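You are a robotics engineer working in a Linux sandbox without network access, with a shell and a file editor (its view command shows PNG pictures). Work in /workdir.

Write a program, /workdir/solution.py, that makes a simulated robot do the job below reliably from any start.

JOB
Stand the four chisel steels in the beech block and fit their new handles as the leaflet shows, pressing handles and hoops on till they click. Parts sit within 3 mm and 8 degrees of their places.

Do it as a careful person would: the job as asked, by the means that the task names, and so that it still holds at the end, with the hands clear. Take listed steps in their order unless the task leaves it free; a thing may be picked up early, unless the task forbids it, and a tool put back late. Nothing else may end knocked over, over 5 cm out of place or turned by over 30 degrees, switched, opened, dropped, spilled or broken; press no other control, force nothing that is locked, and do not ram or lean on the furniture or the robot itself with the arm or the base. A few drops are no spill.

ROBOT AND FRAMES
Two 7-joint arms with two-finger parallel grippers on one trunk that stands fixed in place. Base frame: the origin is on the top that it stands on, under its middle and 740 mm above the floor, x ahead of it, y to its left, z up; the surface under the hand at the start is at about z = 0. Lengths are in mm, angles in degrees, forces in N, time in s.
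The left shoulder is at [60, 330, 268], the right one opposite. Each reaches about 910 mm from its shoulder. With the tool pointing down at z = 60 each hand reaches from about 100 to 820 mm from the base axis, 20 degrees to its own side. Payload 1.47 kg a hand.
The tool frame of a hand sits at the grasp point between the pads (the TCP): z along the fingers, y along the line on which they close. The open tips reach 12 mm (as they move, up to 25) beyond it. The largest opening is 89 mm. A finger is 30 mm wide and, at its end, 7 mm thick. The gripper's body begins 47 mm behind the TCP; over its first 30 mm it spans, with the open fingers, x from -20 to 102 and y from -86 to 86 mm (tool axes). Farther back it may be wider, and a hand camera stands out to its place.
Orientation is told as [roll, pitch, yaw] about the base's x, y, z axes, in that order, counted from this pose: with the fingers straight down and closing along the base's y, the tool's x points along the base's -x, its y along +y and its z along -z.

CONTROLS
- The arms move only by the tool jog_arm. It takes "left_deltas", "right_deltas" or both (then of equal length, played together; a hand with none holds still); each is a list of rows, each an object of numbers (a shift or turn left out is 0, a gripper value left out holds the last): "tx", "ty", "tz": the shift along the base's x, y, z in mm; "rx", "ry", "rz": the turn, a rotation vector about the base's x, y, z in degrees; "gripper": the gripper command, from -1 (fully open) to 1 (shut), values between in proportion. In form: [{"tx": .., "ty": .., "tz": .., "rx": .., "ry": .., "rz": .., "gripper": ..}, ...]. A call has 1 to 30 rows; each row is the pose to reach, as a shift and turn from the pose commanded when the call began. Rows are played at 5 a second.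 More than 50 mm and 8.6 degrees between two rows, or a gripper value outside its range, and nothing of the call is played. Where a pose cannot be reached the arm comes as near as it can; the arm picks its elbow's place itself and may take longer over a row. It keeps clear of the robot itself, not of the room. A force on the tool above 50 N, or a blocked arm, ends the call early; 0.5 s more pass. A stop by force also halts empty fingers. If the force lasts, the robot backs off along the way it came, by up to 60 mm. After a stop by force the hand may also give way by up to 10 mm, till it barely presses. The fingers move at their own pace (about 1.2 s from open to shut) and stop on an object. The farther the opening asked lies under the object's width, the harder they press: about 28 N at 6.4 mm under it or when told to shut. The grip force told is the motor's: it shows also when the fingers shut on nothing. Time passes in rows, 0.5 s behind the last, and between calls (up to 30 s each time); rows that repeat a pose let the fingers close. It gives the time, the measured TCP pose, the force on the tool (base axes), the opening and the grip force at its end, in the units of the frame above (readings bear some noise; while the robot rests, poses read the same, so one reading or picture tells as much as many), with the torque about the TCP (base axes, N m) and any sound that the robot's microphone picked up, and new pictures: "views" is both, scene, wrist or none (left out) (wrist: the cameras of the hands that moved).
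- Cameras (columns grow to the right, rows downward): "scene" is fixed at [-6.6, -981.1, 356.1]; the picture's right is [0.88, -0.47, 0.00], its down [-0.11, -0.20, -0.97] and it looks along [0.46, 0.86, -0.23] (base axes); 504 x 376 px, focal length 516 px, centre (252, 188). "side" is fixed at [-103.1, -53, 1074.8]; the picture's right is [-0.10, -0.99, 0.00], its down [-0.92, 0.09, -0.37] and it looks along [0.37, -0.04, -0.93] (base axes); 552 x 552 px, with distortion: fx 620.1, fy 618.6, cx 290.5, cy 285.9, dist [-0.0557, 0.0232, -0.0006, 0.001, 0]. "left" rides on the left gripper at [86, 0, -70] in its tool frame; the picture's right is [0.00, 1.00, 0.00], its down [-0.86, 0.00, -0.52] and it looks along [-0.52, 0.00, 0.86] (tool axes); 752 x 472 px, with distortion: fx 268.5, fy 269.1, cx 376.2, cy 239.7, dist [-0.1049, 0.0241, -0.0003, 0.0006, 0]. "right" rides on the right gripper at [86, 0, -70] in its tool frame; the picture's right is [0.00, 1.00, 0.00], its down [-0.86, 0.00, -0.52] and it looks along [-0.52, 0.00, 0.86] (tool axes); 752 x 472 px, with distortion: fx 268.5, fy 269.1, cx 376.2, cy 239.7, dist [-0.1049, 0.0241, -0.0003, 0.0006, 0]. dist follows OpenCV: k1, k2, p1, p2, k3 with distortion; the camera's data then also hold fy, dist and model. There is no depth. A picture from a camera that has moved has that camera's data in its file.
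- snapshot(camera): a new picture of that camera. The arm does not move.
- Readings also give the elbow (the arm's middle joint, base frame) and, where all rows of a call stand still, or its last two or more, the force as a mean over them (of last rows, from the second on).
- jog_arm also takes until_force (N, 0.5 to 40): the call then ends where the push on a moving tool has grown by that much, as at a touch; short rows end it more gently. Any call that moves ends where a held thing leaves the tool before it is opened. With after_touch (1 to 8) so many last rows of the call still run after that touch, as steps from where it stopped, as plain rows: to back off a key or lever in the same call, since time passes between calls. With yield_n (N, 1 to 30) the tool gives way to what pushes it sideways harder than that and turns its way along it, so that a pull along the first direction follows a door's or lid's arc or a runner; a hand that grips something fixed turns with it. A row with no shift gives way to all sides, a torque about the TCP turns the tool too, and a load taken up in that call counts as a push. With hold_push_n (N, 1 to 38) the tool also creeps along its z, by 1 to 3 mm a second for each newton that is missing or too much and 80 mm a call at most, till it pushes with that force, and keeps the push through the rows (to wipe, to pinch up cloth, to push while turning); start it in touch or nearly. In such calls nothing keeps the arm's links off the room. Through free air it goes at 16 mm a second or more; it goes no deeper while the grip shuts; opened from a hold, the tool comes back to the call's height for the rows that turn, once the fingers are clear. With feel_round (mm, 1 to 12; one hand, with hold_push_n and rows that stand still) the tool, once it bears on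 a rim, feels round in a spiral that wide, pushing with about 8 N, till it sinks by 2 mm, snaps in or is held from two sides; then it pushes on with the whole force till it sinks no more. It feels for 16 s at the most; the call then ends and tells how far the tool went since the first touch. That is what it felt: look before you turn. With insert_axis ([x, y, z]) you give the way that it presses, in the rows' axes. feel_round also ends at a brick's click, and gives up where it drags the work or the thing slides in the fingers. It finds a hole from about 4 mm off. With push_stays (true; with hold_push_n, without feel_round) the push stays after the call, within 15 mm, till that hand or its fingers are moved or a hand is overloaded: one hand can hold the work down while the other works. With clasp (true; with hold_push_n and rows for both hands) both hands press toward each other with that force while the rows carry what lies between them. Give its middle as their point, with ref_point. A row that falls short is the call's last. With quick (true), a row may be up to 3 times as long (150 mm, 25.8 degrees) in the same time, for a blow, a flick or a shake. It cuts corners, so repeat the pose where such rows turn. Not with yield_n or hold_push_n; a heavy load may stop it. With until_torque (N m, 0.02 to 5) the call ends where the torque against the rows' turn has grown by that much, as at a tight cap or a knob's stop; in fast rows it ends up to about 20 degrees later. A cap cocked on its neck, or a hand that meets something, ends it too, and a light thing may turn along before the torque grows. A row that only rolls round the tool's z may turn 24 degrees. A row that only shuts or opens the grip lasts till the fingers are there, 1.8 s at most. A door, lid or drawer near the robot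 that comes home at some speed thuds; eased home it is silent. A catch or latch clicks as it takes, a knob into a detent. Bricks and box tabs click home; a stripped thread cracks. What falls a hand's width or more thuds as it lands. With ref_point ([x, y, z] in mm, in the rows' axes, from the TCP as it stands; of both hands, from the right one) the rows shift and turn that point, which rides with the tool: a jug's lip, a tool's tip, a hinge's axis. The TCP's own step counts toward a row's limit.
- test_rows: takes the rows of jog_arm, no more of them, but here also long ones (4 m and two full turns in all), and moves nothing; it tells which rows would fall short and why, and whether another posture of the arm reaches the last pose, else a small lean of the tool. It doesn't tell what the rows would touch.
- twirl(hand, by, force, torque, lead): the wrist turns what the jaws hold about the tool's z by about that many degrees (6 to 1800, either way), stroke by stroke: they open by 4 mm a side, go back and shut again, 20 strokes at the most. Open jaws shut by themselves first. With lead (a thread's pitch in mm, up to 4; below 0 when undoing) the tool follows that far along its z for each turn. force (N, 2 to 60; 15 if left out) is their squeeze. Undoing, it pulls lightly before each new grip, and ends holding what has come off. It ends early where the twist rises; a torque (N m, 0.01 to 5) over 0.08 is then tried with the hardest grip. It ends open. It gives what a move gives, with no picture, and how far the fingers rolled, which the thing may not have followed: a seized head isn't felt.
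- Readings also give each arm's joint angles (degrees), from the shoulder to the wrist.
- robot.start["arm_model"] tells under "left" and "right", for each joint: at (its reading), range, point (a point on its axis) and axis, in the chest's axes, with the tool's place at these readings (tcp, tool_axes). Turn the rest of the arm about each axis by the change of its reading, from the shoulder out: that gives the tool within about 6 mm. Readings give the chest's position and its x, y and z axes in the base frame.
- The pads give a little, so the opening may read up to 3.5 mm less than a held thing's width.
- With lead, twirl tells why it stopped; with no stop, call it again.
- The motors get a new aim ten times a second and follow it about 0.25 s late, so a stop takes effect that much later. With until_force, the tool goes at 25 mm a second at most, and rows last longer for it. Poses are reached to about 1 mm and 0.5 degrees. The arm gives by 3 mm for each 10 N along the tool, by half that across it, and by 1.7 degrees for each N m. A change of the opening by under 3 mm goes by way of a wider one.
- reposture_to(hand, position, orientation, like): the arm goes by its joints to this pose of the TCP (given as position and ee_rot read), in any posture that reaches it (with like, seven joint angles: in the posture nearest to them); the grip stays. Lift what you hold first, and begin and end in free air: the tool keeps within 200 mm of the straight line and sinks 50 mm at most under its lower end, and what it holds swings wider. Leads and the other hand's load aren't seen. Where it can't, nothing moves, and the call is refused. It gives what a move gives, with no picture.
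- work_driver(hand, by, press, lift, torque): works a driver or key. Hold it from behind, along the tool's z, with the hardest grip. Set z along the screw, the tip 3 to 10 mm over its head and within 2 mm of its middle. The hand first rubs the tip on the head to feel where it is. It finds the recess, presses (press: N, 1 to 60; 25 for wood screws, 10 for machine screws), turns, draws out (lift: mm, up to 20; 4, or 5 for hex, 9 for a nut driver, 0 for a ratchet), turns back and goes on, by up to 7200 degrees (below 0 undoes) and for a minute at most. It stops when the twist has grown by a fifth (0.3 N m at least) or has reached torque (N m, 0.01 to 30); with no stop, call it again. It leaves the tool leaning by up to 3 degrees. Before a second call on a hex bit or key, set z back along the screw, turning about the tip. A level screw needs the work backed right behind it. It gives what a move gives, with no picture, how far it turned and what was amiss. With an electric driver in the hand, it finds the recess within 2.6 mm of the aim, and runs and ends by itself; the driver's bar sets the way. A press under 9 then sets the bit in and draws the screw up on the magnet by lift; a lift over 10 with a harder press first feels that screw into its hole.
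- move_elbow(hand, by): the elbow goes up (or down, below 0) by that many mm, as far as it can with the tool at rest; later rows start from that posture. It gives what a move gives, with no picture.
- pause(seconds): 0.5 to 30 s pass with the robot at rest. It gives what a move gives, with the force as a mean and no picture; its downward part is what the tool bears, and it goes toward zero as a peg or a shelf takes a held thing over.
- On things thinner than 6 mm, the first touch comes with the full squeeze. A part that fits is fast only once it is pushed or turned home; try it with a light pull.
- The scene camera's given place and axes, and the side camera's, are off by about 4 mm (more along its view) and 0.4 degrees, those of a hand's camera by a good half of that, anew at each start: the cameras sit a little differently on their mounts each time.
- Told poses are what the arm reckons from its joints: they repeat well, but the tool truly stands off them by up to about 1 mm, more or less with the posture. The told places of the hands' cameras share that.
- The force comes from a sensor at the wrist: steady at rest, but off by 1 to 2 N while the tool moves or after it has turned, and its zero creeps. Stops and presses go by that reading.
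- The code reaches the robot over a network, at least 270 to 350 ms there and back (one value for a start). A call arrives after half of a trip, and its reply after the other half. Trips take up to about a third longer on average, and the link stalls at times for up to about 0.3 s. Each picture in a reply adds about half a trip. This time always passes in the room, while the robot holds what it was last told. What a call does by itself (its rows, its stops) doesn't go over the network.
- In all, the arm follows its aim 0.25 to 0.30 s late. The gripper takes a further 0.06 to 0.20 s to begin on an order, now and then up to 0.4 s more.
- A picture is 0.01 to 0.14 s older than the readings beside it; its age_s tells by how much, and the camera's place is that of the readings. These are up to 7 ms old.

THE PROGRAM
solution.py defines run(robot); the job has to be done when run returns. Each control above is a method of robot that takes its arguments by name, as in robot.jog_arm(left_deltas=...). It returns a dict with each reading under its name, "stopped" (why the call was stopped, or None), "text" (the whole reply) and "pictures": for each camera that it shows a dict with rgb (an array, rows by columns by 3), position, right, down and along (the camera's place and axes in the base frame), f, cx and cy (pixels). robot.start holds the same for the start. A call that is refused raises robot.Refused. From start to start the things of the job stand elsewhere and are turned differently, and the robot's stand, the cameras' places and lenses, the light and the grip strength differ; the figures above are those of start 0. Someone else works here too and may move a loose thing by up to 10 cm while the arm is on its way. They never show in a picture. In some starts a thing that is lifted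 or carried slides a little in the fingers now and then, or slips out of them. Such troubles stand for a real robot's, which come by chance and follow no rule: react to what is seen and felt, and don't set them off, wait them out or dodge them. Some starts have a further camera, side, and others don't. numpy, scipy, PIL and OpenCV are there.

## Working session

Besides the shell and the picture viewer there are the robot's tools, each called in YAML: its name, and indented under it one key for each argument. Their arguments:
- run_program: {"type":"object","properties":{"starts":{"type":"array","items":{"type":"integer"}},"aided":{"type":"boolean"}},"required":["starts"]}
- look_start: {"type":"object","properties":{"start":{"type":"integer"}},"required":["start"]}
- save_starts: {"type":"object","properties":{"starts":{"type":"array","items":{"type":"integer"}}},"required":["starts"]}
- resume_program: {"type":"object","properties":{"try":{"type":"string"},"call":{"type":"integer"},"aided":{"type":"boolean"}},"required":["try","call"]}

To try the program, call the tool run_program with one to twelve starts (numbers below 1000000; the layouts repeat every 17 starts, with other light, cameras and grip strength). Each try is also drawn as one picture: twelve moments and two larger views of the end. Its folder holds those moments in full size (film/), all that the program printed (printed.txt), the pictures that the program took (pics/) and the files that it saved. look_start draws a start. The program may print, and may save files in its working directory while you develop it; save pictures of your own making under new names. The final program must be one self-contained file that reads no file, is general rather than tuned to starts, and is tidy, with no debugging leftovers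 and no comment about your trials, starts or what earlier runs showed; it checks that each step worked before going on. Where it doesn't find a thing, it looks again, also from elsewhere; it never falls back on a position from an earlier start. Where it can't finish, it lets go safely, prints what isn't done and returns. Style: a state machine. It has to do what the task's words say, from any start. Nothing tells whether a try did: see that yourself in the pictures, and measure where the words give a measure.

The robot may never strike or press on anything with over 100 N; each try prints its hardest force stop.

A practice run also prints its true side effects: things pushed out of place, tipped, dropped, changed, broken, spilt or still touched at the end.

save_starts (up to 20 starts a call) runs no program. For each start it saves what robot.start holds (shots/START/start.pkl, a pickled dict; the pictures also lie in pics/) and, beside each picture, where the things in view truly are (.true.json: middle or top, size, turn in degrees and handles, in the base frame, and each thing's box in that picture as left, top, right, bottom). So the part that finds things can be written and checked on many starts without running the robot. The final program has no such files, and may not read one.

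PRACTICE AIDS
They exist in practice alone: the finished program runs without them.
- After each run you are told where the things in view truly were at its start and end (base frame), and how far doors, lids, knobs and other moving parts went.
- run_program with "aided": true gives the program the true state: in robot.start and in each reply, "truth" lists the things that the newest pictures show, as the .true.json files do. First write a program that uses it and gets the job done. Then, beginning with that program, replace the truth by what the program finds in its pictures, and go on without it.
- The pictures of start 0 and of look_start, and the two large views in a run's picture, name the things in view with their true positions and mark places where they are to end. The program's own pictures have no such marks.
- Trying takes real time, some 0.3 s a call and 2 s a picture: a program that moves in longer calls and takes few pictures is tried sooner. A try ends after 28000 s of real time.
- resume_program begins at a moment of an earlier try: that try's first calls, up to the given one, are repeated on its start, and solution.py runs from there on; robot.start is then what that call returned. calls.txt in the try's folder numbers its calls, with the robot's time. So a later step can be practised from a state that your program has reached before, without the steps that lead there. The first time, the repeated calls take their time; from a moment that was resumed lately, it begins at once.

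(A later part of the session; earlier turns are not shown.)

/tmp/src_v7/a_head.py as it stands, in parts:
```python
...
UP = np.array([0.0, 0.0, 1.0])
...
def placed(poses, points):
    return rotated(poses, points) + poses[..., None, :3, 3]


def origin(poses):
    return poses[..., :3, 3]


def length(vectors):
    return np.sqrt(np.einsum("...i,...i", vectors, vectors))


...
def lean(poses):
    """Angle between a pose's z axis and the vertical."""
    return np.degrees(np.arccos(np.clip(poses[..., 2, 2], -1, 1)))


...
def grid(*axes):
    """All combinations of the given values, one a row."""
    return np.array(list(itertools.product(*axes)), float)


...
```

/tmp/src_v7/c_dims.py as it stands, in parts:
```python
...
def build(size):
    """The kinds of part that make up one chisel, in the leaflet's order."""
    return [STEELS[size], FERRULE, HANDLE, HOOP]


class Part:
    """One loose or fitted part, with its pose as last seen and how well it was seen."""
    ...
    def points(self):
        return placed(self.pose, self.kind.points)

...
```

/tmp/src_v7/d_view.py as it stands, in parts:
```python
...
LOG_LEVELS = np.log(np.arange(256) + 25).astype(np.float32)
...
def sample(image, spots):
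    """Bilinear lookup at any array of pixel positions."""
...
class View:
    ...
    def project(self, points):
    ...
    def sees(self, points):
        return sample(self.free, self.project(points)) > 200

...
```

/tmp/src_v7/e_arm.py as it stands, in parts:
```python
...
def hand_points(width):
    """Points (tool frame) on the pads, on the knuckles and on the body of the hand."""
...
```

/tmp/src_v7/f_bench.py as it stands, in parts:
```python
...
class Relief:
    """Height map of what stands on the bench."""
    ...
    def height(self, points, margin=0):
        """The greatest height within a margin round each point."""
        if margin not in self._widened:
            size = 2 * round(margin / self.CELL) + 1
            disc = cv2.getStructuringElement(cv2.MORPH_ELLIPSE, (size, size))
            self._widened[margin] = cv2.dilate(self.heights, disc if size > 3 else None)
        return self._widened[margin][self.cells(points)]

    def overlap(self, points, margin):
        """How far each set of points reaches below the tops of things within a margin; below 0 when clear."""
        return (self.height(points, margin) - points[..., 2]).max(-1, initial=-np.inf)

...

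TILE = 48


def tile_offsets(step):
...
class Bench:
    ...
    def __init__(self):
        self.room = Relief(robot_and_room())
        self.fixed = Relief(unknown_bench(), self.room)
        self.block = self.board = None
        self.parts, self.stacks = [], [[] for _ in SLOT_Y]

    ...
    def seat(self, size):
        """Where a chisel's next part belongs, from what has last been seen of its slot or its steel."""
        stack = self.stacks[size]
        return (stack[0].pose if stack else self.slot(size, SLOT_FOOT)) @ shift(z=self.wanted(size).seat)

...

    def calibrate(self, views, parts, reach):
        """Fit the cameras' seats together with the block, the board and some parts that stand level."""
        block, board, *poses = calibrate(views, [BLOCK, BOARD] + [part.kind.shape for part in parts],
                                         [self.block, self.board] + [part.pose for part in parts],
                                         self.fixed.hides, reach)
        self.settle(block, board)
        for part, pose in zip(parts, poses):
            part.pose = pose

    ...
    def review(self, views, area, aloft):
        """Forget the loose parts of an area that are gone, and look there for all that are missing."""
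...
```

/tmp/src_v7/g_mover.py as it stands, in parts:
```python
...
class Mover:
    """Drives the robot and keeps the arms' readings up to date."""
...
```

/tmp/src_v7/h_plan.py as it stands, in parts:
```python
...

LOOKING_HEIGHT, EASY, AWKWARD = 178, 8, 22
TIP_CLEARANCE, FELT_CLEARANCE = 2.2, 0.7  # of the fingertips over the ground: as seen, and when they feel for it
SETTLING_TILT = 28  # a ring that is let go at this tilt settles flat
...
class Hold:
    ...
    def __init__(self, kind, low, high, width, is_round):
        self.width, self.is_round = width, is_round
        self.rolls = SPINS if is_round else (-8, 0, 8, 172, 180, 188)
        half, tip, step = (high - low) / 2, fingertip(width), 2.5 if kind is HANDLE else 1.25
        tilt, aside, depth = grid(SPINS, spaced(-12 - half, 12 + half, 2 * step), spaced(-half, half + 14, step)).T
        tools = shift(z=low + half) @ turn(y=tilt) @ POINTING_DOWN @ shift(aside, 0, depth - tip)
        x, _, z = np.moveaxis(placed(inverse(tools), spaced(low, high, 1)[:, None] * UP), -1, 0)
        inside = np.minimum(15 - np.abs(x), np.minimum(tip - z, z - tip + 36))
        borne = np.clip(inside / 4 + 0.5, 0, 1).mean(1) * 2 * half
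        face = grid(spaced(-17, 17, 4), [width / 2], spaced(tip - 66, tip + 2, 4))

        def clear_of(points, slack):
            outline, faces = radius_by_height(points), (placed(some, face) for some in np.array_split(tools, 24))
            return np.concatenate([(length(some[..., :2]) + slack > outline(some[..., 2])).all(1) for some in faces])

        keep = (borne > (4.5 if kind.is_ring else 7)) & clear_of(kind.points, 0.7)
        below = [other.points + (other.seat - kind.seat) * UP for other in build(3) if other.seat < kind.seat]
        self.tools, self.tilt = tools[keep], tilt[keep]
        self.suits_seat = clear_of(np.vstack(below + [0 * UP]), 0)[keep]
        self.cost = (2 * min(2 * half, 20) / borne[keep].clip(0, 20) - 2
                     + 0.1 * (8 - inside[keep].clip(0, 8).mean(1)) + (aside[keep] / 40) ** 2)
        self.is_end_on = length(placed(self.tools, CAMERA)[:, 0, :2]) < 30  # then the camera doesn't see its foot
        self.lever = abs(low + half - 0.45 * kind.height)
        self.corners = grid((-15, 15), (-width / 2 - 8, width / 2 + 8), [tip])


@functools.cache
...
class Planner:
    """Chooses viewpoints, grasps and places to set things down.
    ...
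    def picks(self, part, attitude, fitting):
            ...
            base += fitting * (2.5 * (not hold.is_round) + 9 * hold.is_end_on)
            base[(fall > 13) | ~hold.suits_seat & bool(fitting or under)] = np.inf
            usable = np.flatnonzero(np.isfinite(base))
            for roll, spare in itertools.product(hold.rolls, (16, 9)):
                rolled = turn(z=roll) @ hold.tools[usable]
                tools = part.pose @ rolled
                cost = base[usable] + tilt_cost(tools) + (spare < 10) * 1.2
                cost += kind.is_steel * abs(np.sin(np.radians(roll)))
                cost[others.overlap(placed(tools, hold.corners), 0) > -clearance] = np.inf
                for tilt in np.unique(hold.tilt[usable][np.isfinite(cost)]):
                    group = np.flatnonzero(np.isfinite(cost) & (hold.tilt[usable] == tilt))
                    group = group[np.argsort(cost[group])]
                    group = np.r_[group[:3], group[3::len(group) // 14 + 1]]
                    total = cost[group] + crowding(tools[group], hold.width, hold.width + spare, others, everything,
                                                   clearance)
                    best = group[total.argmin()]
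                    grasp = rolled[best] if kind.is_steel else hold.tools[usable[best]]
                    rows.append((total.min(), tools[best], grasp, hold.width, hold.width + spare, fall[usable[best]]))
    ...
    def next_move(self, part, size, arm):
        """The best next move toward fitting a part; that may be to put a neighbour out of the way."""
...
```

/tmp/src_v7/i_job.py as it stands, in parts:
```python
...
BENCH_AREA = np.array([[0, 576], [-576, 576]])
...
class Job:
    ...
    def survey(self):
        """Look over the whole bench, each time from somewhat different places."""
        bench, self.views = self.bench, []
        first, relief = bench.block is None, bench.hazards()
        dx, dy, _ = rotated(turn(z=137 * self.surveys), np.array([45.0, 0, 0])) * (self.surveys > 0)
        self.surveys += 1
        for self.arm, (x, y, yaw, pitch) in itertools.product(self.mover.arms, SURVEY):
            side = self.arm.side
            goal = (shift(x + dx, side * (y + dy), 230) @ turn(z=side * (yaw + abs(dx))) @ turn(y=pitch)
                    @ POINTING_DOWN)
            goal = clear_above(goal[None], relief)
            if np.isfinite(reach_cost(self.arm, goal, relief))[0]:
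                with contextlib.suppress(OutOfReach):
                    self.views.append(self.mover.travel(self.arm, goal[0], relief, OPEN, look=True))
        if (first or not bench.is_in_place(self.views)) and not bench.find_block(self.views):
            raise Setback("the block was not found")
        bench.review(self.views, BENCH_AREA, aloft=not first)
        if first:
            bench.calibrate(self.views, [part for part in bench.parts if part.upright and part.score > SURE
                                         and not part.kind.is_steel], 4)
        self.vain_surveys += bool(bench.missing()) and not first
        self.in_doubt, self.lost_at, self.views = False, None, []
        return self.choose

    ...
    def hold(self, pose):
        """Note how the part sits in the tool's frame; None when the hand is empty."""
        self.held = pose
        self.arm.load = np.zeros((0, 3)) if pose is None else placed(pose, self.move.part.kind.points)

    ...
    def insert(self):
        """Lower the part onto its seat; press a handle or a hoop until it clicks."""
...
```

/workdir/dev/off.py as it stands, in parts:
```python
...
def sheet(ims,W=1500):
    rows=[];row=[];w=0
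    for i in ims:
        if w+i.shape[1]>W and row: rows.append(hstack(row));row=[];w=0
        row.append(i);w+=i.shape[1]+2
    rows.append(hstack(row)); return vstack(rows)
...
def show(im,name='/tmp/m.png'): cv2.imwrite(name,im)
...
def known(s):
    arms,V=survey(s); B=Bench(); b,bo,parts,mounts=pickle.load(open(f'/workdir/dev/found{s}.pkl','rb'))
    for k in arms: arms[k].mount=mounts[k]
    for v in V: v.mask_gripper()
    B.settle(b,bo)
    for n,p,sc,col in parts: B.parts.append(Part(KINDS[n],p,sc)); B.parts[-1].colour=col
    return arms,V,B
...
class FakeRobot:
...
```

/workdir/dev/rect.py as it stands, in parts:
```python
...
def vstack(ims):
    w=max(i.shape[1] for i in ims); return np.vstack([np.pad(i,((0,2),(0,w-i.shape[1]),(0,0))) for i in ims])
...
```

View /tmp/m.png

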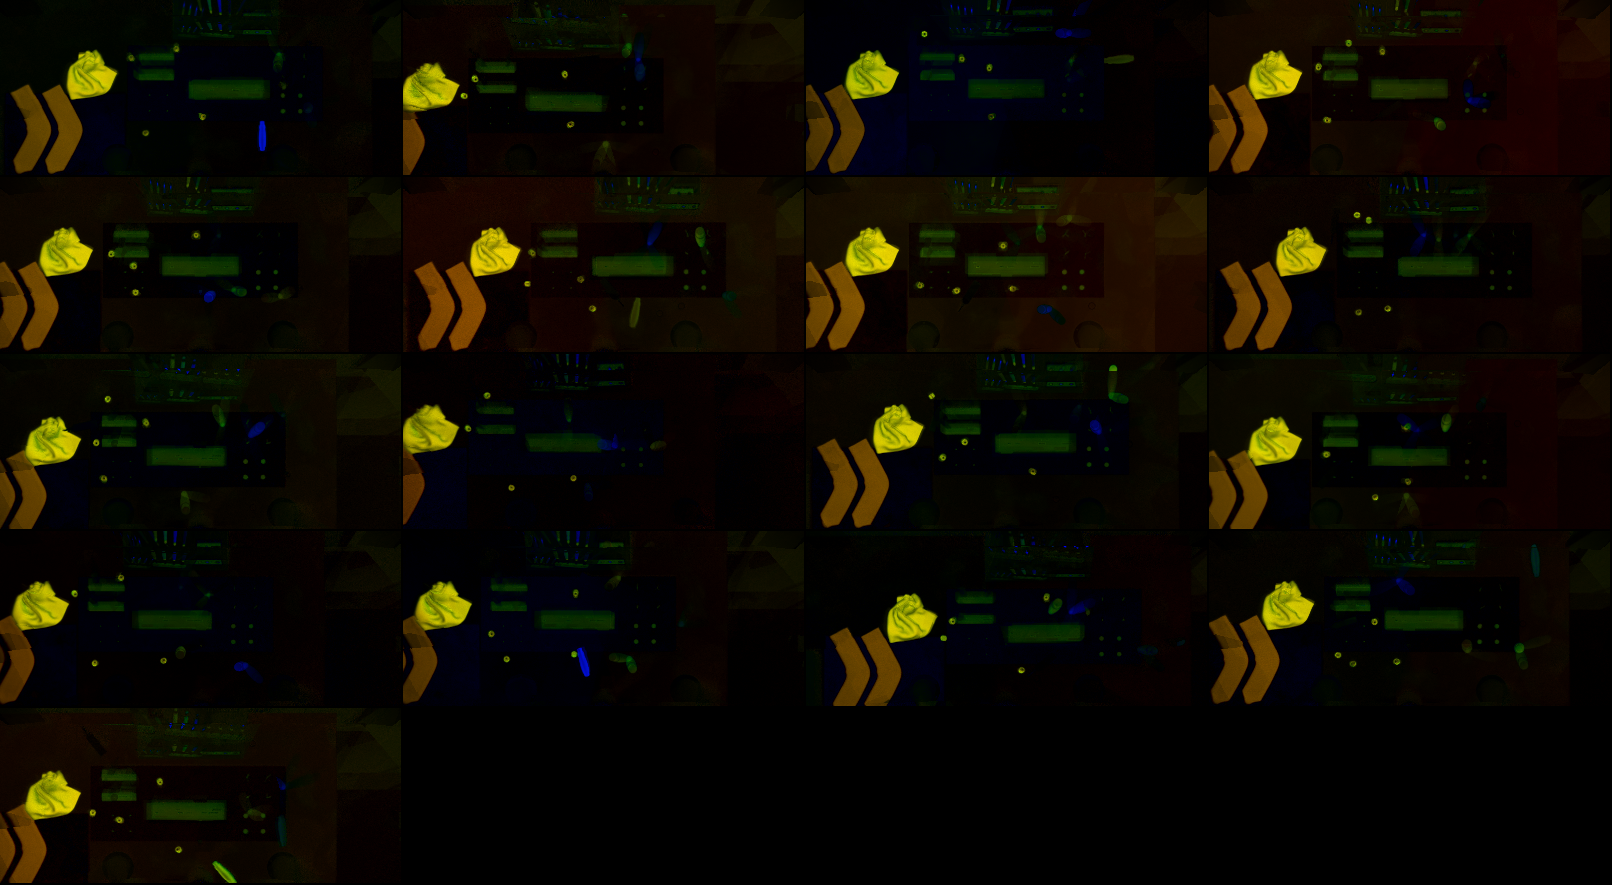

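```bash
cd /workdir; python3 - <<'E'
import sys; sys.path.insert(0,'dev'); from sub import sub
sub('f_bench.py','''TILE = 48
''','''TILE = 48
CLOTH_HUE, CLOTH_AREA, CLOTH_TOP = 0.3, 5000, 45
''')
sub('f_bench.py','''        self.block = self.board = None
        self.parts''','''        self.cloths = Relief(np.zeros((0, 3)))
        self.block = self.board = None
        self.parts''')
sub('f_bench.py','''    def calibrate(self, views, parts, reach):
        """Fit the cameras' seats''','''    def find_cloths(self, views):
        """Note where cloths lie: they show as yellow or green patches that are larger than any part."""
        xs, ys = np.arange(0, 700, 4), np.arange(-800, 801, 4)
        spots = grid(xs, ys, [10])
        weights = np.array([view.sees(spots) * ((view.eye - spots) @ UP / length(view.eye - spots)) ** 8 for view in views])
        hues = np.array([LOG_LEVELS[sample(view.rgb, view.project(spots))] @ (-1, 2, -1) for view in views])
        hue = (weights * hues).sum(0) / (weights.sum(0) + 1e-3)
        rings = Relief(np.vstack([0 * UP] + [part.points for part in self.parts if part.kind.is_ring]))
        coloured = (hue > np.median(hue) + CLOTH_HUE) & (rings.height(spots, 4) == 0)
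        _, patches, sizes, _ = cv2.connectedComponentsWithStats(np.uint8(coloured).reshape(len(xs), -1))
        large = 16 * sizes[patches.ravel(), cv2.CC_STAT_AREA] > CLOTH_AREA
        self.cloths = Relief(spots[coloured & large] * (1, 1, 0) + CLOTH_TOP * UP)

    def calibrate(self, views, parts, reach):
        """Fit the cameras' seats''')
sub('h_plan.py','''                cost[others.overlap(placed(tools, hold.corners), 0) > -clearance] = np.inf
''','''                corners = placed(tools, hold.corners)
                cost += sum(PINCHING * (self.bench.cloths.overlap(corners, margin) > 0) for margin in (4, 10, 16))
                cost[others.overlap(corners, 0) > -clearance] = np.inf
''')
sub('h_plan.py','''LOOKING_HEIGHT, EASY, AWKWARD = 178, 8, 22
''','''LOOKING_HEIGHT = 178
EASY, AWKWARD, PINCHING = 8, 22, 9  # costs: of moves, and of fingertips that come near a cloth
''')
sub('i_job.py','''        bench.review(self.views, BENCH_AREA, aloft=not first)
''','''        bench.review(self.views, BENCH_AREA, aloft=not first)
        bench.find_cloths(self.views)
''')
E
bash dev/build.sh; cat > dev/t_cloth2.py <<'E'
from off import *
ims=[]
for s in map(int,sys.argv[1:]):
    arms,V,B=known(s); mv=Mover(FakeRobot(0)); P=Planner(B,mv.arms)
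    t=time.process_time(); B.find_cloths(V); t=time.process_time()-t; C=B.cloths
    h=C.height(np.c_[grid(np.arange(700,0,-2),np.arange(800,-800,-2)),np.zeros(350*800)],4).reshape(350,800)
    im=np.dstack([0*h,h*4,h*4]).astype(np.uint8)
    for p in B.parts:
        for q in p.points[::20]: im[int(np.clip((700-q[0])/2,0,349)),int((800-q[1])/2)]=255
    for p in B.parts:
        if C.overlap(p.points*(1,1,0),40)>0:
            size=p.size or 0
            B.stacks=[[] for _ in range(4)]
            for k in build(size):
                if k is p.kind: break
                B.stacks[size].append(Part(k,B.seat(size)))
            for c in (Relief(np.zeros((0,3))),C):
                B.cloths=c; m=P.next_move(p,size,mv.arms[0])
                print(s%17,'%.1fs'%t,p.kind.name,p.middle,'cost %.1f'%m.cost,m.part.kind.name,'fits',m.fits,'width',m.width,origin(m.pick),'lean %.0f'%(180-lean(m.pick)),[bool(C.overlap(placed(m.pick,hand_points(round(m.opening))[0]),k)>0) for k in (4,10,16)])
            for q in placed(m.pick,hand_points(round(m.opening))[0]): im[int(np.clip((700-q[0])/2,0,349)),int((800-q[1])/2)]=(0,0,255)
    ims.append(im[50:300,:300].copy())
show(sheet(ims,1520))
E
python3 dev/t_cloth2.py $(seq 34 50)
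```

```text
1 0.2s ferrule [314.36 557.48   7.9 ] cost 2.4 ferrule fits True width 23 [314.36 562.48  28.85] lean 0 [False, True, True]
1 0.2s ferrule [314.36 557.48   7.9 ] cost 4.0 ferrule fits True width 23 [314.36 554.21  34.34] lean 15 [False, True, True]
7 0.2s 30 mm steel [502.17 302.02  13.45] cost 17.8 30 mm steel fits True width 6.6 [430.88 312.34  30.66] lean 33 [True, True, True]
7 0.2s 30 mm steel [502.17 302.02  13.45] cost 17.8 30 mm steel fits True width 6.6 [430.88 312.34  30.66] lean 33 [True, True, True]
8 0.2s 30 mm steel [404.94 483.68  12.1 ] cost 9.7 30 mm steel fits True width 6.6 [392.14 550.85  29.39] lean 49 [True, True, True]
8 0.2s 30 mm steel [404.94 483.68  12.1 ] cost 10.0 30 mm steel fits True width 30 [403.36 491.9   28.79] lean 49 [True, True, True]
9 0.2s ferrule [396.4  536.81  19.99] cost 1.3 ferrule fits True width 23 [396.4  536.81  39.68] lean 0 [False, False, False]
9 0.2s ferrule [396.4  536.81  19.99] cost 1.3 ferrule fits True width 23 [396.4  536.81  39.68] lean 0 [False, False, False]
10 0.1s 30 mm steel [457.35 273.25  14.85] cost 23.6 30 mm steel fits True width 6.6 [528.32 243.24  40.33] lean 40 [False, False, False]
10 0.1s 30 mm steel [457.35 273.25  14.85] cost 23.6 30 mm steel fits True width 6.6 [528.32 243.24  40.33] lean 40 [False, False, False]
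12 0.2s ferrule [448.13 503.45   7.74] cost 1.7 ferrule fits True width 23 [448.13 510.95  28.68] lean 0 [False, True, True]
12 0.2s ferrule [448.13 503.45   7.74] cost 1.7 ferrule fits True width 23 [448.13 510.95  28.68] lean 0 [False, True, True]
```

View /tmp/m.png

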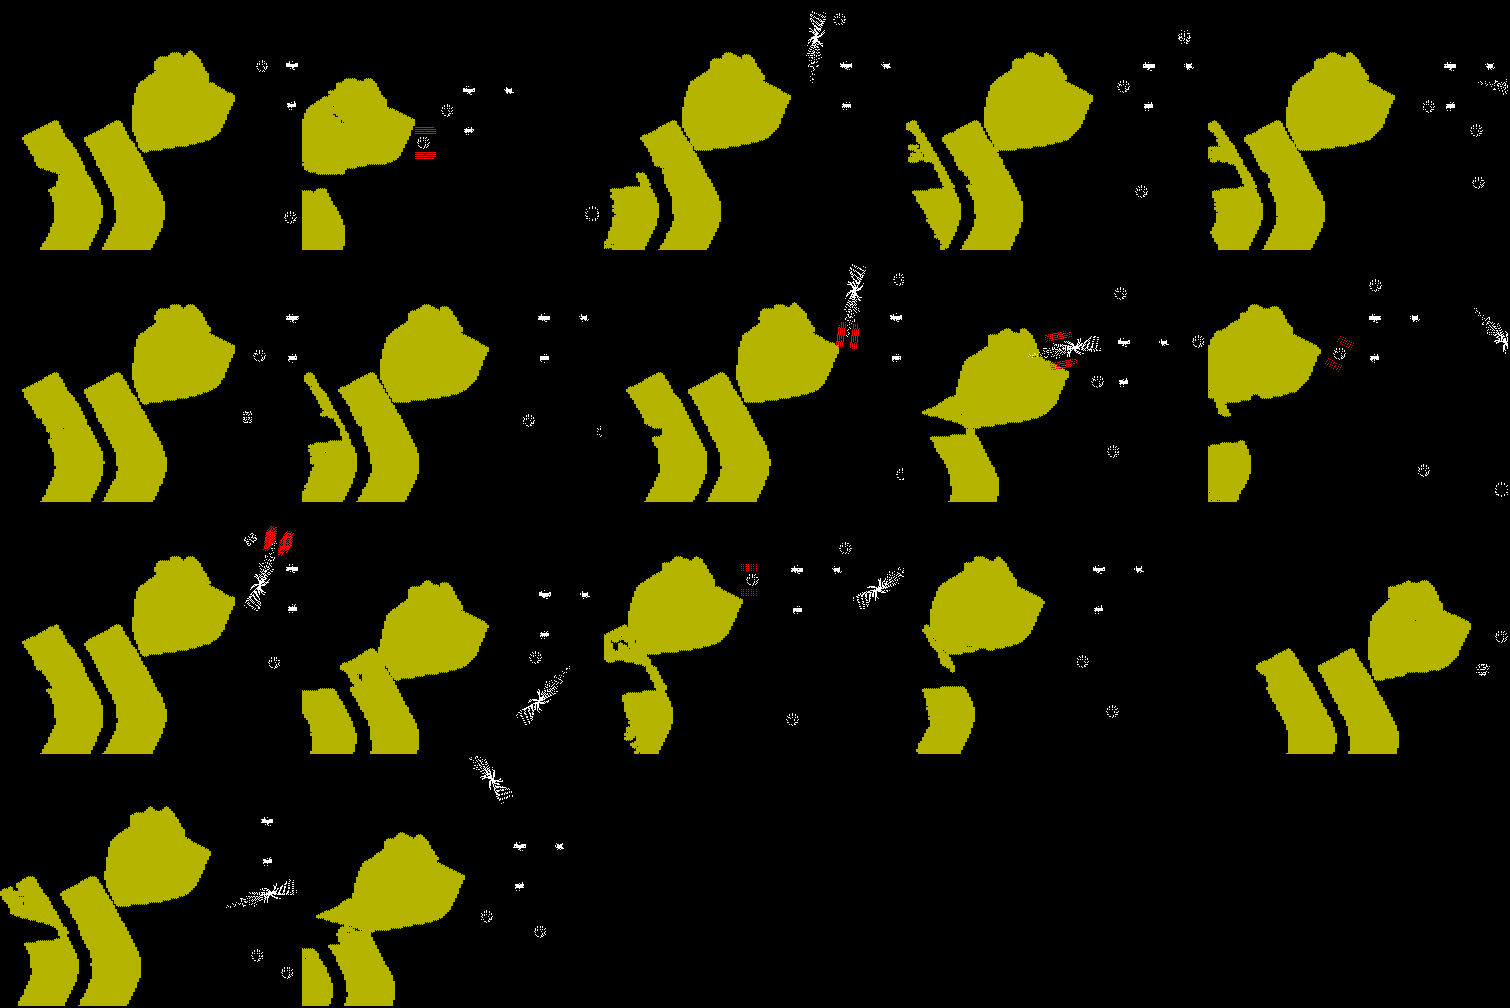

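```bash
cd /workdir; python3 - <<'E'
import sys; sys.path.insert(0,'dev'); from sub import sub
sub('f_bench.py','''        large = 16 * sizes[patches.ravel(), cv2.CC_STAT_AREA] > CLOTH_AREA
        self.cloths = Relief(spots[coloured & large] * (1, 1, 0) + CLOTH_TOP * UP)
''','''        cloth = (patches > 0) & (16 * sizes[patches, cv2.CC_STAT_AREA] > CLOTH_AREA)
        inward = 4 * cv2.distanceTransform(np.uint8(cloth), cv2.DIST_L2, 5).ravel()
        self.cloths = Relief(np.c_[spots[:, :2], np.minimum(10 + inward, CLOTH_TOP) * (inward > 0)])
''')
sub('h_plan.py','''                corners = placed(tools, hold.corners)
                cost += sum(PINCHING * (self.bench.cloths.overlap(corners, margin) > 0) for margin in (4, 10, 16))
                cost[others.overlap(corners, 0) > -clearance] = np.inf
''','''                jaws = placed(tools, hold.jaws)
                cost += sum(PINCHING * (self.bench.cloths.overlap(jaws, margin) > 0) for margin in (4, 10, 16))
                cost[others.overlap(placed(tools, hold.corners), 0) > -clearance] = np.inf
''')
sub('h_plan.py','''        self.corners = grid((-15, 15), (-width / 2 - 8, width / 2 + 8), [tip])
''','''        self.corners = grid((-15, 15), (-width / 2 - 8, width / 2 + 8), [tip])
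        self.jaws = np.vstack([self.corners - back * UP for back in (0, 15, 30)])
''')
E
bash dev/build.sh; python3 dev/t_cloth2.py 35 41 42 43 46
```

```text
1 0.2s ferrule [314.36 557.48   7.9 ] cost 2.4 ferrule fits True width 23 [314.36 562.48  28.85] lean 0 [False, True, True]
1 0.2s ferrule [314.36 557.48   7.9 ] cost 4.0 ferrule fits True width 23 [314.36 554.21  34.34] lean 15 [False, False, False]
7 0.2s 30 mm steel [502.17 302.02  13.45] cost 17.8 30 mm steel fits True width 6.6 [430.88 312.34  30.66] lean 33 [False, False, True]
7 0.2s 30 mm steel [502.17 302.02  13.45] cost 17.8 30 mm steel fits True width 6.6 [430.88 312.34  30.66] lean 33 [False, False, True]
8 0.2s 30 mm steel [404.94 483.68  12.1 ] cost 9.7 30 mm steel fits True width 6.6 [392.14 550.85  29.39] lean 49 [True, True, True]
8 0.2s 30 mm steel [404.94 483.68  12.1 ] cost 10.0 30 mm steel fits True width 30 [404.01 488.5   29.02] lean 49 [False, True, True]
9 0.2s ferrule [396.4  536.81  19.99] cost 1.3 ferrule fits True width 23 [396.4  536.81  39.68] lean 0 [False, False, False]
9 0.2s ferrule [396.4  536.81  19.99] cost 1.3 ferrule fits True width 23 [396.4  536.81  39.68] lean 0 [False, False, False]
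12 0.2s ferrule [448.13 503.45   7.74] cost 1.7 ferrule fits True width 23 [448.13 510.95  28.68] lean 0 [False, False, True]
12 0.2s ferrule [448.13 503.45   7.74] cost 1.7 ferrule fits True width 23 [448.13 510.95  28.68] lean 0 [False, False, True]
```

View /tmp/m.png

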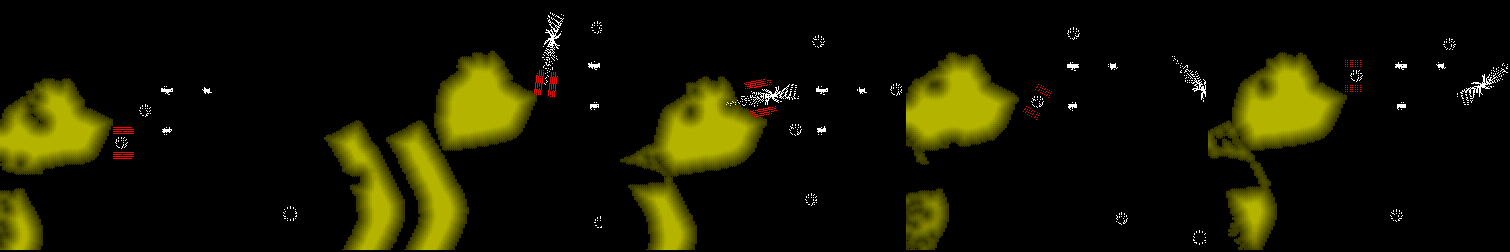

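```bash
cd /workdir; cp dev/wrapper.py solution.py; cat dev/wrapper.py
```

```text
import sys; sys.path.insert(0,'/workdir'); sys.path.insert(0,'/workdir/dev')
import main, hooks
def run(robot):
    S,log,done=hooks.install(main)
    try: main.run(robot)
    except S['Abort']: print('ABORTED')
    finally: done()
```

run_program:
  starts: [127,128,130,110]
  aided: true

```text
start 127: the program ran to its end; ended at 1056 s after 456 calls; force stops 0; side effects: none; picture: runs/033_start127/film.png
truly, at the start (base frame, mm): narrow chisel steel middle [419.0, 285.0, 88.0], turned -90.0 degrees; brass ferrule middle [201.0, 386.0, 20.0], turned -105.0 degrees; medium chisel steel middle [339.0, 365.0, 88.0], turned -90.0 degrees; brass ferrule middle [517.0, 371.0, 8.0], turned -27.0 degrees; wide chisel steel middle [419.0, 365.0, 88.0], turned -90.0 degrees; brass ferrule middle [340.0, 417.0, 20.0], turned 70.0 degrees; broadest chisel steel middle [404.0, 484.0, 12.0], turned 11.0 degrees; brass ferrule middle [420.0, 216.0, 20.0], turned 94.0 degrees; ash handle middle [139.0, 66.0, 57.0], turned 143.0 degrees; steel hoop middle [200.0, 8.0, 18.0], turned 154.0 degrees; boxwood handle middle [413.0, -89.0, 69.0], turned 180.0 degrees; steel hoop middle [84.0, -210.0, 6.0], turned 93.0 degrees; stained handle middle [370.0, -198.0, 69.0], turned -174.0 degrees; steel hoop middle [334.0, -144.0, 18.0], turned -40.0 degrees; walnut handle middle [452.0, -331.0, 69.0], turned -145.0 degrees; steel hoop middle [216.0, -348.0, 14.0], turned 32.0 degrees
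truly, at the end (base frame, mm): narrow chisel steel middle [284.0, 167.0, 100.0], turned -90.0 degrees; brass ferrule middle [285.0, 10.0, 148.0], turned 178.0 degrees; medium chisel steel middle [284.0, 89.0, 100.0], turned -90.0 degrees; brass ferrule middle [286.0, -67.0, 148.0], turned -87.0 degrees; wide chisel steel middle [284.0, 11.0, 100.0], turned -90.0 degrees; brass ferrule middle [284.0, 89.0, 148.0], turned 9.0 degrees; broadest chisel steel middle [286.0, -67.0, 100.0], turned -90.0 degrees; brass ferrule middle [284.0, 168.0, 148.0], turned 76.0 degrees; ash handle middle [284.0, 167.0, 200.0], turned 172.0 degrees; steel hoop middle [284.0, 167.0, 249.0], turned -176.0 degrees; boxwood handle middle [284.0, 89.0, 200.0], turned -166.0 degrees; steel hoop middle [284.0, 89.0, 249.0], turned 33.0 degrees; stained handle middle [284.0, 11.0, 200.0], turned -143.0 degrees; steel hoop middle [284.0, 11.0, 249.0], turned -31.0 degrees; walnut handle middle [286.0, -67.0, 200.0], turned -101.0 degrees; steel hoop middle [286.0, -67.0, 249.0], turned -171.0 degrees
#108 the 30 mm steel stopped 42 mm short of its seat
#270 a hoop is not where it was
#456 All four chisels are fitted.
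2 troubles calls 456 t 1056 cpu 77 MB 223

start 128: the program ran to its end; ended at 1086 s after 460 calls; force stops 0; side effects: none; picture: runs/033_start128/film.png
truly, at the start (base frame, mm): narrow chisel steel middle [469.0, 385.0, 88.0], turned -90.0 degrees; brass ferrule middle [201.0, 119.0, 8.0], turned -102.0 degrees; medium chisel steel middle [389.0, 465.0, 88.0], turned -90.0 degrees; brass ferrule middle [397.0, 536.0, 20.0], turned -118.0 degrees; wide chisel steel middle [469.0, 465.0, 88.0], turned -90.0 degrees; brass ferrule middle [163.0, 367.0, 8.0], turned 171.0 degrees; broadest chisel steel middle [434.0, 217.0, 21.0], turned 133.0 degrees; brass ferrule middle [533.0, 464.0, 8.0], turned -45.0 degrees; ash handle middle [326.0, -194.0, 69.0], turned 3.0 degrees; steel hoop middle [125.0, 211.0, 6.0], turned -14.0 degrees; boxwood handle middle [432.0, 136.0, 69.0], turned 58.0 degrees; steel hoop middle [436.0, -295.0, 6.0], turned 178.0 degrees; stained handle middle [329.0, -49.0, 69.0], turned 54.0 degrees; steel hoop middle [229.0, 68.0, 18.0], turned -89.0 degrees; walnut handle middle [174.0, 64.0, 57.0], turned 57.0 degrees; steel hoop middle [412.0, -143.0, 18.0], turned 38.0 degrees
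truly, at the end (base frame, mm): narrow chisel steel middle [336.0, 267.0, 100.0], turned -90.0 degrees; brass ferrule middle [336.0, 111.0, 148.0], turned -88.0 degrees; medium chisel steel middle [334.0, 189.0, 100.0], turned -90.0 degrees; brass ferrule middle [335.0, 33.0, 148.0], turned 167.0 degrees; wide chisel steel middle [336.0, 111.0, 100.0], turned -90.0 degrees; brass ferrule middle [335.0, 267.0, 148.0], turned 141.0 degrees; broadest chisel steel middle [336.0, 33.0, 100.0], turned -90.0 degrees; brass ferrule middle [334.0, 189.0, 148.0], turned -91.0 degrees; ash handle middle [336.0, 267.0, 200.0], turned 50.0 degrees; steel hoop middle [333.0, 189.0, 249.0], turned 16.0 degrees; boxwood handle middle [333.0, 189.0, 200.0], turned 58.0 degrees; steel hoop middle [336.0, 33.0, 249.0], turned -136.0 degrees; stained handle middle [336.0, 111.0, 200.0], turned 70.0 degrees; steel hoop middle [337.0, 111.0, 249.0], turned -74.0 degrees; walnut handle middle [336.0, 33.0, 200.0], turned 72.0 degrees; steel hoop middle [336.0, 267.0, 249.0], turned 85.0 degrees
#460 All four chisels are fitted.
0 troubles calls 460 t 1086 cpu 61 MB 244

start 130: the program ran to its end; ended at 1112 s after 501 calls; force stops 0; side effects: none; picture: runs/033_start130/film.png
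truly, at the start (base frame, mm): narrow chisel steel middle [419.0, 235.0, 88.0], turned -90.0 degrees; brass ferrule middle [191.0, 9.0, 20.0], turned 144.0 degrees; medium chisel steel middle [339.0, 315.0, 88.0], turned -90.0 degrees; brass ferrule middle [124.0, 137.0, 8.0], turned 48.0 degrees; wide chisel steel middle [419.0, 315.0, 88.0], turned -90.0 degrees; brass ferrule middle [293.0, 333.0, 20.0], turned -56.0 degrees; broadest chisel steel middle [220.0, 314.0, 19.0], turned 49.0 degrees; brass ferrule middle [405.0, 13.0, 20.0], turned -100.0 degrees; ash handle middle [133.0, 12.0, 57.0], turned -115.0 degrees; steel hoop middle [271.0, -384.0, 18.0], turned -6.0 degrees; boxwood handle middle [393.0, -143.0, 69.0], turned -118.0 degrees; steel hoop middle [202.0, -343.0, 18.0], turned 97.0 degrees; stained handle middle [393.0, -34.0, 69.0], turned -23.0 degrees; steel hoop middle [173.0, -122.0, 18.0], turned -38.0 degrees; walnut handle middle [514.0, -297.0, 57.0], turned -109.0 degrees; steel hoop middle [420.0, -433.0, 6.0], turned -30.0 degrees
truly, at the end (base frame, mm): narrow chisel steel middle [286.0, 117.0, 100.0], turned -90.0 degrees; brass ferrule middle [284.0, -39.0, 148.0], turned 160.0 degrees; medium chisel steel middle [284.0, 39.0, 100.0], turned -90.0 degrees; brass ferrule middle [284.0, 40.0, 148.0], turned 17.0 degrees; wide chisel steel middle [284.0, -39.0, 100.0], turned -90.0 degrees; brass ferrule middle [285.0, 117.0, 148.0], turned -102.0 degrees; broadest chisel steel middle [284.0, -117.0, 100.0], turned -90.0 degrees; brass ferrule middle [284.0, -118.0, 148.0], turned -115.0 degrees; ash handle middle [286.0, 117.0, 200.0], turned -85.0 degrees; steel hoop middle [284.0, 39.0, 249.0], turned 70.0 degrees;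 boxwood handle middle [284.0, 39.0, 200.0], turned -88.0 degrees; steel hoop middle [286.0, 117.0, 249.0], turned 111.0 degrees; stained handle middle [284.0, -39.0, 200.0], turned -8.0 degrees; steel hoop middle [283.0, -39.0, 249.0], turned -22.0 degrees; walnut handle middle [284.0, -117.0, 200.0], turned -64.0 degrees; steel hoop middle [283.0, -117.0, 249.0], turned 31.0 degrees
#109 align: the 30 mm steel doesn't sit in the fingers as it should
#117 the 30 mm steel stopped 8 mm short of its seat
#206 take: the fingers did not get hold of the ferrule
#232 take: the fingers did not get hold of the ferrule
#501 All four chisels are fitted.
4 troubles calls 501 t 1112 cpu 67 MB 246

start 110: the program ran to its end; ended at 946 s after 419 calls; force stops 0; side effects: none; picture: runs/033_start110/film.png
truly, at the start (base frame, mm): narrow chisel steel middle [419.0, 285.0, 88.0], turned -90.0 degrees; brass ferrule middle [201.0, 386.0, 20.0], turned -105.0 degrees; medium chisel steel middle [339.0, 365.0, 88.0], turned -90.0 degrees; brass ferrule middle [517.0, 371.0, 8.0], turned -27.0 degrees; wide chisel steel middle [419.0, 365.0, 88.0], turned -90.0 degrees; brass ferrule middle [340.0, 417.0, 20.0], turned 70.0 degrees; broadest chisel steel middle [405.0, 484.0, 12.0], turned 11.0 degrees; brass ferrule middle [420.0, 216.0, 20.0], turned 94.0 degrees; ash handle middle [139.0, 66.0, 57.0], turned 143.0 degrees; steel hoop middle [200.0, 8.0, 18.0], turned 154.0 degrees; boxwood handle middle [413.0, -89.0, 69.0], turned 180.0 degrees; steel hoop middle [84.0, -210.0, 6.0], turned 93.0 degrees; stained handle middle [370.0, -198.0, 69.0], turned -174.0 degrees; steel hoop middle [334.0, -144.0, 18.0], turned -40.0 degrees; walnut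 handle middle [452.0, -331.0, 69.0], turned -146.0 degrees; steel hoop middle [216.0, -348.0, 14.0], turned 32.0 degrees
truly, at the end (base frame, mm): narrow chisel steel middle [284.0, 167.0, 100.0], turned -90.0 degrees; brass ferrule middle [284.0, 11.0, 148.0], turned -178.0 degrees; medium chisel steel middle [284.0, 89.0, 100.0], turned -90.0 degrees; brass ferrule middle [284.0, -67.0, 148.0], turned -88.0 degrees; wide chisel steel middle [284.0, 11.0, 100.0], turned -90.0 degrees; brass ferrule middle [285.0, 166.0, 148.0], turned 9.0 degrees; broadest chisel steel middle [284.0, -67.0, 100.0], turned -90.0 degrees; brass ferrule middle [284.0, 89.0, 148.0], turned 63.0 degrees; ash handle middle [284.0, 167.0, 200.0], turned 171.0 degrees; steel hoop middle [283.0, 89.0, 249.0], turned 169.0 degrees; boxwood handle middle [284.0, 89.0, 200.0], turned -151.0 degrees; steel hoop middle [284.0, 11.0, 249.0], turned 63.0 degrees; stained handle middle [284.0, 11.0, 200.0], turned -158.0 degrees; steel hoop middle [284.0, 167.0, 249.0], turned -10.0 degrees; walnut handle middle [284.0, -67.0, 200.0], turned -101.0 degrees; steel hoop middle [284.0, -67.0, 249.0], turned 99.0 degrees
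#419 All four chisels are fitted.
0 troubles calls 419 t 946 cpu 76 MB 243
```

```bash
cd /workdir; grep -n -B14 -A4 "did not get hold" runs/033_start130/log.txt | cut -c1-260
```

```text
78-    plan ferrule left 6.8 fit +0 +0 w 23 32 z 46.6
79-    fit ferrule 1 0.62 [191.1   9.7  19.4] d [-0.2 -0.9  0. ] lean 0 TRUE[-0.1 -0.7  0.6] t0
80-   #187 jog_arm 4  [198.4  15.9  46.2] F [ 0.  -0.1  0.1] w 32.4
81-    held 0.57 [-0.1 -0.5 -0. ] [-0.2 -1.   0. ] TRUE[ 0.4 -0.3  0.5] t1
82-    sight_chisel 0.52 [-1.2  0.7 30. ] axis [0.3 0. ] [284.4 -38.5  99.5] TRUE[ 0.6 -0.5  0.5] t0 y-90
83-   #194 jog_arm 3 STOP row 18:  [290.2 -30.7 174.7] F [0.  0.3 0.7] w 22.8
84-    check 0.52 [ 1.9  0.8 77.9] axis [2.2 0.2] [287.5 -38.4 147.4] TRUE[ 0.5 -0.6  0.6] t1
85-#196 t450 locate ferrule [404.7  14.1  19.3] -> slot 3
86-    fit ferrule 1 0.72 [405.   14.5  19.6] d [0.3 0.4 0.3] lean 0 TRUE[ 0.  -1.5  0.4] t0
87-    fit ferrule 2 0.75 [405.2  14.4  19.6] d [ 0.3 -0.1 -0. ] lean 0 TRUE[-0.2 -1.4  0.4] t0
88-    orient ferrule lean 0  conv 0.00 -> 0.22 TRUE[-0.2 -1.4  0.4] t0
89-    plan ferrule left 2.3 fit +0 -1 w 23 39 z 40.6
90-    fit ferrule 1 0.65 [405.3  14.3  19.6] d [ 0.1 -0.   0. ] lean 0 TRUE[-0.3 -1.3  0.4] t0
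91-   #206 jog_arm 4 STOP row 12:  [408.8  23.2  44.8] F [0.1 0.2 0.7] w 38.4
92:!! take: the fingers did not get hold of the ferrule
93-#206 t466 recover
94-#207 t468 search_nearby
95-    is_in_place 0.74 [-1.2  0.7 -0.5] [ 0. -0.  0.]
96-    is_in_place 0.77 [ 0.1  0.6 -0.3] [-0.  0.  0.]
97-    found han(132,12,0)0.71 han(392,-33,0)0.70 han(513,-296,0)0.67 han(392,-142,0)0.64 fer(405,14,0)0.65 hoo(201,-342,0)0.73 hoo(270,-383,0)0.68 hoo(172,-121,0)0.67 hoo(419,-432,0)0.65 missing []
98-#218 t504 locate ferrule [405.3  14.3  19.6] -> slot 3
99-    fit ferrule 1 0.75 [405.1  14.5  19.6] d [-0.2  0.2 -0. ] lean 0 TRUE[-0.1 -1.5  0.4] t0
100-    fit ferrule 2 0.75 [405.   14.3  19.6] d [-0.1 -0.2  0. ] lean 0 TRUE[ 0.  -1.3  0.4] t0
101-    orient ferrule lean 0  conv 0.22 -> 0.36 TRUE[ 0.  -1.3  0.4] t0
102-    plan ferrule right 3.3 fit +0 -1 w 23 39 z 40.6
103-    fit ferrule 1 0.58 [404.7  13.4  19.6] d [-0.3 -1.  -0. ] lean 0 TRUE[ 0.3 -0.4  0.4] t0
104-   #232 jog_arm 4 STOP row 12:  [407.5  24.3  44.7] F [-0.3  0.2  0.4] w 38.9
105:!! take: the fingers did not get hold of the ferrule
106-#232 t543 recover
107-#233 t545 survey
108-    is_in_place 0.82 [-0.9  1.  -0.1] [-0.  -0.  -0.1]
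109-    is_in_place 0.81 [ 0.  -0.1  0.2] [-0. -0. -0.]
```

```bash
cd /workdir; cat dev/hooks.py | cut -c1-220
```

```text
"""development wrapper: logs to log.txt, saves overlays in dbg/"""
import sys,os,time,pickle,re,inspect,resource,traceback
sys.path.insert(0,'/workdir/dev')
import numpy as np, cv2
cv2.setNumThreads(1)
def install(M):
    np.set_printoptions(precision=1,suppress=True,linewidth=200)
    os.makedirs('dbg',exist_ok=True); F=open('log.txt','w',buffering=1); S=dict(n=0,t=0,k=0,truth={})
    def log(*a): print(*a,file=F)
    class Abort(BaseException): pass
    S.update(Abort=Abort,said=[],rec=[])
    def pr(*a):
        log('!!',*a,*([S['last']] if re.search('short of its goal|was stopped',a[0]) else [])); S['said'].append(re.sub(r'\d+ mm short','',a[0])[:45])
        if len(S['said'])<=5 or re.match('All|Not',a[0]): print('#%d'%S['n'],a[0][:80])
        if S['said'].count(S['said'][-1])>=30 or len(S['said'])>60: raise Abort()
    M.print=pr
    reh=M.Mover.rehearse
    def rh(self,arm,poses):
        try: reh(self,arm,poses)
        except M.Setback: log('    REHEARSAL failed',arm.name,M.origin(poses[-1]),S['verdict'][S['verdict'].find('('):][:120],arm.joints); raise
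    M.Mover.rehearse=rh
    init=M.Mover.__init__
    class Proxy:
        def __init__(s,r): s.r=r
        def __getattr__(s,k): return getattr(s.r,k)
        def test_rows(s,**kw):
            S['n']+=1; S['verdict']='(refused'; r=s.r.test_rows(**kw); S['verdict']=r['text']; return r
    M.Mover.__init__=lambda self,robot:init(self,Proxy(robot))
    def record(tag,kind,pose,views,**more):
        S['rec'].append(dict(tag=tag,n=S['n'],kind=kind.name,pose=pose,truth=S['truth'],views=[(v.arm.name,M.origin(v.told),v.tool,v.width,v.arm.mount) for v in views],**more))
    call=M.Mover.call
    def c(self,control,**kw):
        S['n']+=1
        try: r=call(self,control,**kw)
        except M.Setback as e: log(' #%d refused'%S['n'],e); raise
        S['t']=r.get('t',0); h=re.findall(r'heard[^\n]*|out of reach[^\n]*',r['text'])
        name='left' if 'left_deltas' in kw or kw.get('hand')=='left' else 'right'
        S['last']=(name,r[name+'_joint angles'],r[name+'_position'],r[name+'_wrist_force'],[l for l in r['text'].split('\n') if ': [' not in l][:4])
        if r['stopped'] or h or 'until_force' in kw or sys._getframe(2).f_code.co_name=='take':
            log('   #%d'%S['n'],control,kw.get('until_force',''),'STOP %s'%re.sub(r'stopped in | \(\w+ hand\)|the force on the tool changed.*','',r['stopped'])[:50] if r['stopped'] else '',*h,np.array(r[name+'_position']
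        if r.get('truth'): S['truth']=r['truth']
        return r
    M.Mover.call=c
    def crop(v,shape,pose,hidden):
        P,px,n,w=[i[0] for i in v.outline(shape,pose[None])]
        if hidden is not None and len(P): w=w*~hidden(P,v.eye)
        if not len(px): return None
        lo=np.clip(px.min(0)-14,0,[700,420]).astype(int); hi=np.clip(px.max(0)+14,lo+20,[752,472]).astype(int); s=min(4,420/max(hi-lo))
        im=cv2.resize(v.rgb[lo[1]:hi[1],lo[0]:hi[0],::-1],None,fx=s,fy=s,interpolation=cv2.INTER_CUBIC); im=(255*(im/255.)**.8).astype(np.uint8)
        for u in ((px[w>.2]-lo+.5)*s-.5): cv2.circle(im,(int(u[0]*16),int(u[1]*16)),12,(0,255,0),-1,cv2.LINE_AA,4)
        return im
    def save(tag,views,shape,pose,hidden,score):
        for j,v in enumerate(views[:2]):
            im=crop(v,shape,pose,hidden)
            if im is None: continue
            cv2.putText(im,'%d %s %.2f'%(S['n'],tag,score),(2,12),0,.42,(0,0,255),1,cv2.LINE_AA); S['k']+=1
            cv2.imwrite('dbg/%03d_%03d_%s.jpg'%(S['n'],S['k'],tag),im)
    def true_near(kind,mid):
        key={'ferrule':'ferrule','handle':'handle','hoop':'hoop'}.get(kind.name,'chisel')
        T=S['truth']; T=T.get('things',[]) if isinstance(T,dict) else T
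        T=[t for t in T if key in t['name']]
        if not T: return ''
        t=min(T,key=lambda t:np.linalg.norm(t['centre']-mid)); d=np.array(t['centre'])-mid
        return 'TRUE%s t%d'%(np.round(d,1),t['tilt'])+(' y%d'%t['yaw'] if kind.is_steel else '') if np.linalg.norm(d)<40 else ''
    refine=M.refine
    def rf(shape,pose,views,frame,spread,hidden=None,reach=6.0):
        p,sc=refine(shape,pose,views,frame,spread,hidden,reach); who=sys._getframe(1).f_code.co_name
        if who in('sight_slot','is_in_place') or who=='shows' and sc<.36:
            m=M.inverse(frame)@p@M.inverse(pose)@frame
            log('   ',who,'%.2f'%sc,M.origin(m),M.rotation_vector(m),*([M.origin(frame)] if who=='shows' else []))
            if who!='is_in_place': save(who.replace('sight_',''),views,shape,p,hidden,sc)
        return p,sc
    M.refine=rf
    fh=M.find_held
    def fhd(kind,view,expected,pivot):
        p,sc=fh(kind,view,expected,pivot); m=M.inverse(pivot)@p@M.inverse(expected)@pivot
        log('    held','%.2f'%sc,M.origin(m),M.rotation_vector(m),true_near(kind,M.Part(kind,p).middle),*(['my y%.0f'%(M.heading(p[:3,0])-90)] if kind.is_steel else [])); record('held',kind,p,[view],start=expected,frame=
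        return p,sc
    M.find_held=fhd
    bf=M.best_fit
    def bft(shape,starts,views,frame,spread,hidden=None,reach=6.0):
        p,sc=bf(shape,starts,views,frame,spread,hidden,reach); fr=sys._getframe(1); who=fr.f_code.co_name
        if who in('sight_chisel','check'):
            m=M.inverse(frame)@p; L=fr.f_locals; kind=L['part'].kind if who=='check' else L['stack'][-1].kind
            mid=M.Part(kind,p if who=='check' else p@M.shift(z=kind.seat)).middle
            log('   ',who,'%.2f'%sc,M.placed(M.inverse(frame),mid[None])[0],'axis',np.degrees(m[:2,2]),mid,true_near(kind,mid)); record(who,kind,p,views,frame=frame); save(who.replace('sight_',''),views,shape,p,hidden,sc
        return p,sc
    M.best_fit=bft
    fit=M.Bench.fit
    def ft(self,part,views,relief,rivals=()):
        before=part.middle; sc=fit(self,part,views,relief,rivals)
        if sys._getframe(1).f_code.co_name=='confirm':
            log('    fit',part.kind.name,len(views),'%.2f'%sc,part.middle,'d',part.middle-before,'lean %.0f'%M.lean(part.pose),true_near(part.kind,part.middle),*(['my y%.0f'%(M.heading(part.pose[:3,0])-90)] if part.kind.
        return sc
    M.Bench.fit=ft
    ori=M.Bench.orient
    def orient(self,part,views):
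        l,c=M.lean(part.pose),part.conviction; ax=part.pose[:3,2]; ori(self,part,views)
        log('    orient',part.kind.name,'lean %.0f'%M.lean(part.pose),'FLIPPED' if ax@part.pose[:3,0 if part.kind.is_steel else 2]<0 else '','conv %.2f -> %.2f'%(c,part.conviction),true_near(part.kind,part.middle)); reco
    M.Bench.orient=orient
    nm=M.Planner.next_move
    def nmv(self,*a):
        m=nm(self,*a)
        if m:
            tl=lambda T:'%+d'%((180-M.lean(T))*np.sign(T[2,0]+1e-6))
            log('    plan',m.part.kind.name,m.arm.name,'%.1f'%m.cost,'fit' if m.fits else 'PARK %s'%M.origin(m.goal),tl(m.pick),tl(m.goal@m.grasp),'w',m.width,m.opening,'z %.1f'%m.pick[2,3])
        return m
    M.Planner.next_move=nmv
    def wrap(name):
        f=getattr(M.Job,name)
        def g(self,*a):
            if name in('recover','survey','search_nearby','let_go','finish','try_again','nudge','lay_over'): log('#%d t%.0f'%(S['n'],S['t']),name)
            if name=='locate': log('#%d t%.0f locate'%(S['n'],S['t']),self.part.kind.name,self.part.middle,'-> slot',self.size)
            if name in('survey','search_nearby','choose'):
                try: pickle.dump(dict(block=self.bench.block,board=self.bench.board,mounts=[a.mount for a in self.mover.arms],parts=[(p.kind.name,p.pose,p.score,p.size,p.fitted,p.colour) for p in self.bench.parts]),open(
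                except Exception: pass
            r=f(self,*a)
            if name in('survey','search_nearby'): log('    found',' '.join('%s(%d,%d,%d)%.2f'%(p.kind.name[:3],*p.middle[:2],M.lean(p.pose),p.score) for p in self.bench.parts if not p.fitted),'missing',[k.name for k in s
            return r
        g.__name__=name; setattr(M.Job,name,g)
    for n in('survey','search_nearby','choose','locate','recover','finish','let_go','try_again','nudge','lay_over'):
        if hasattr(M.Job,n): wrap(n)
    def done():
        pickle.dump(S['rec'],open('dbg/rec.pkl','wb')); print(len(S['said'])-1,'troubles','calls',S['n'],'t %.0f'%S['t'],'cpu %.0f'%time.process_time(),'MB',resource.getrusage(0).ru_maxrss//1024)
    return S,log,done
```

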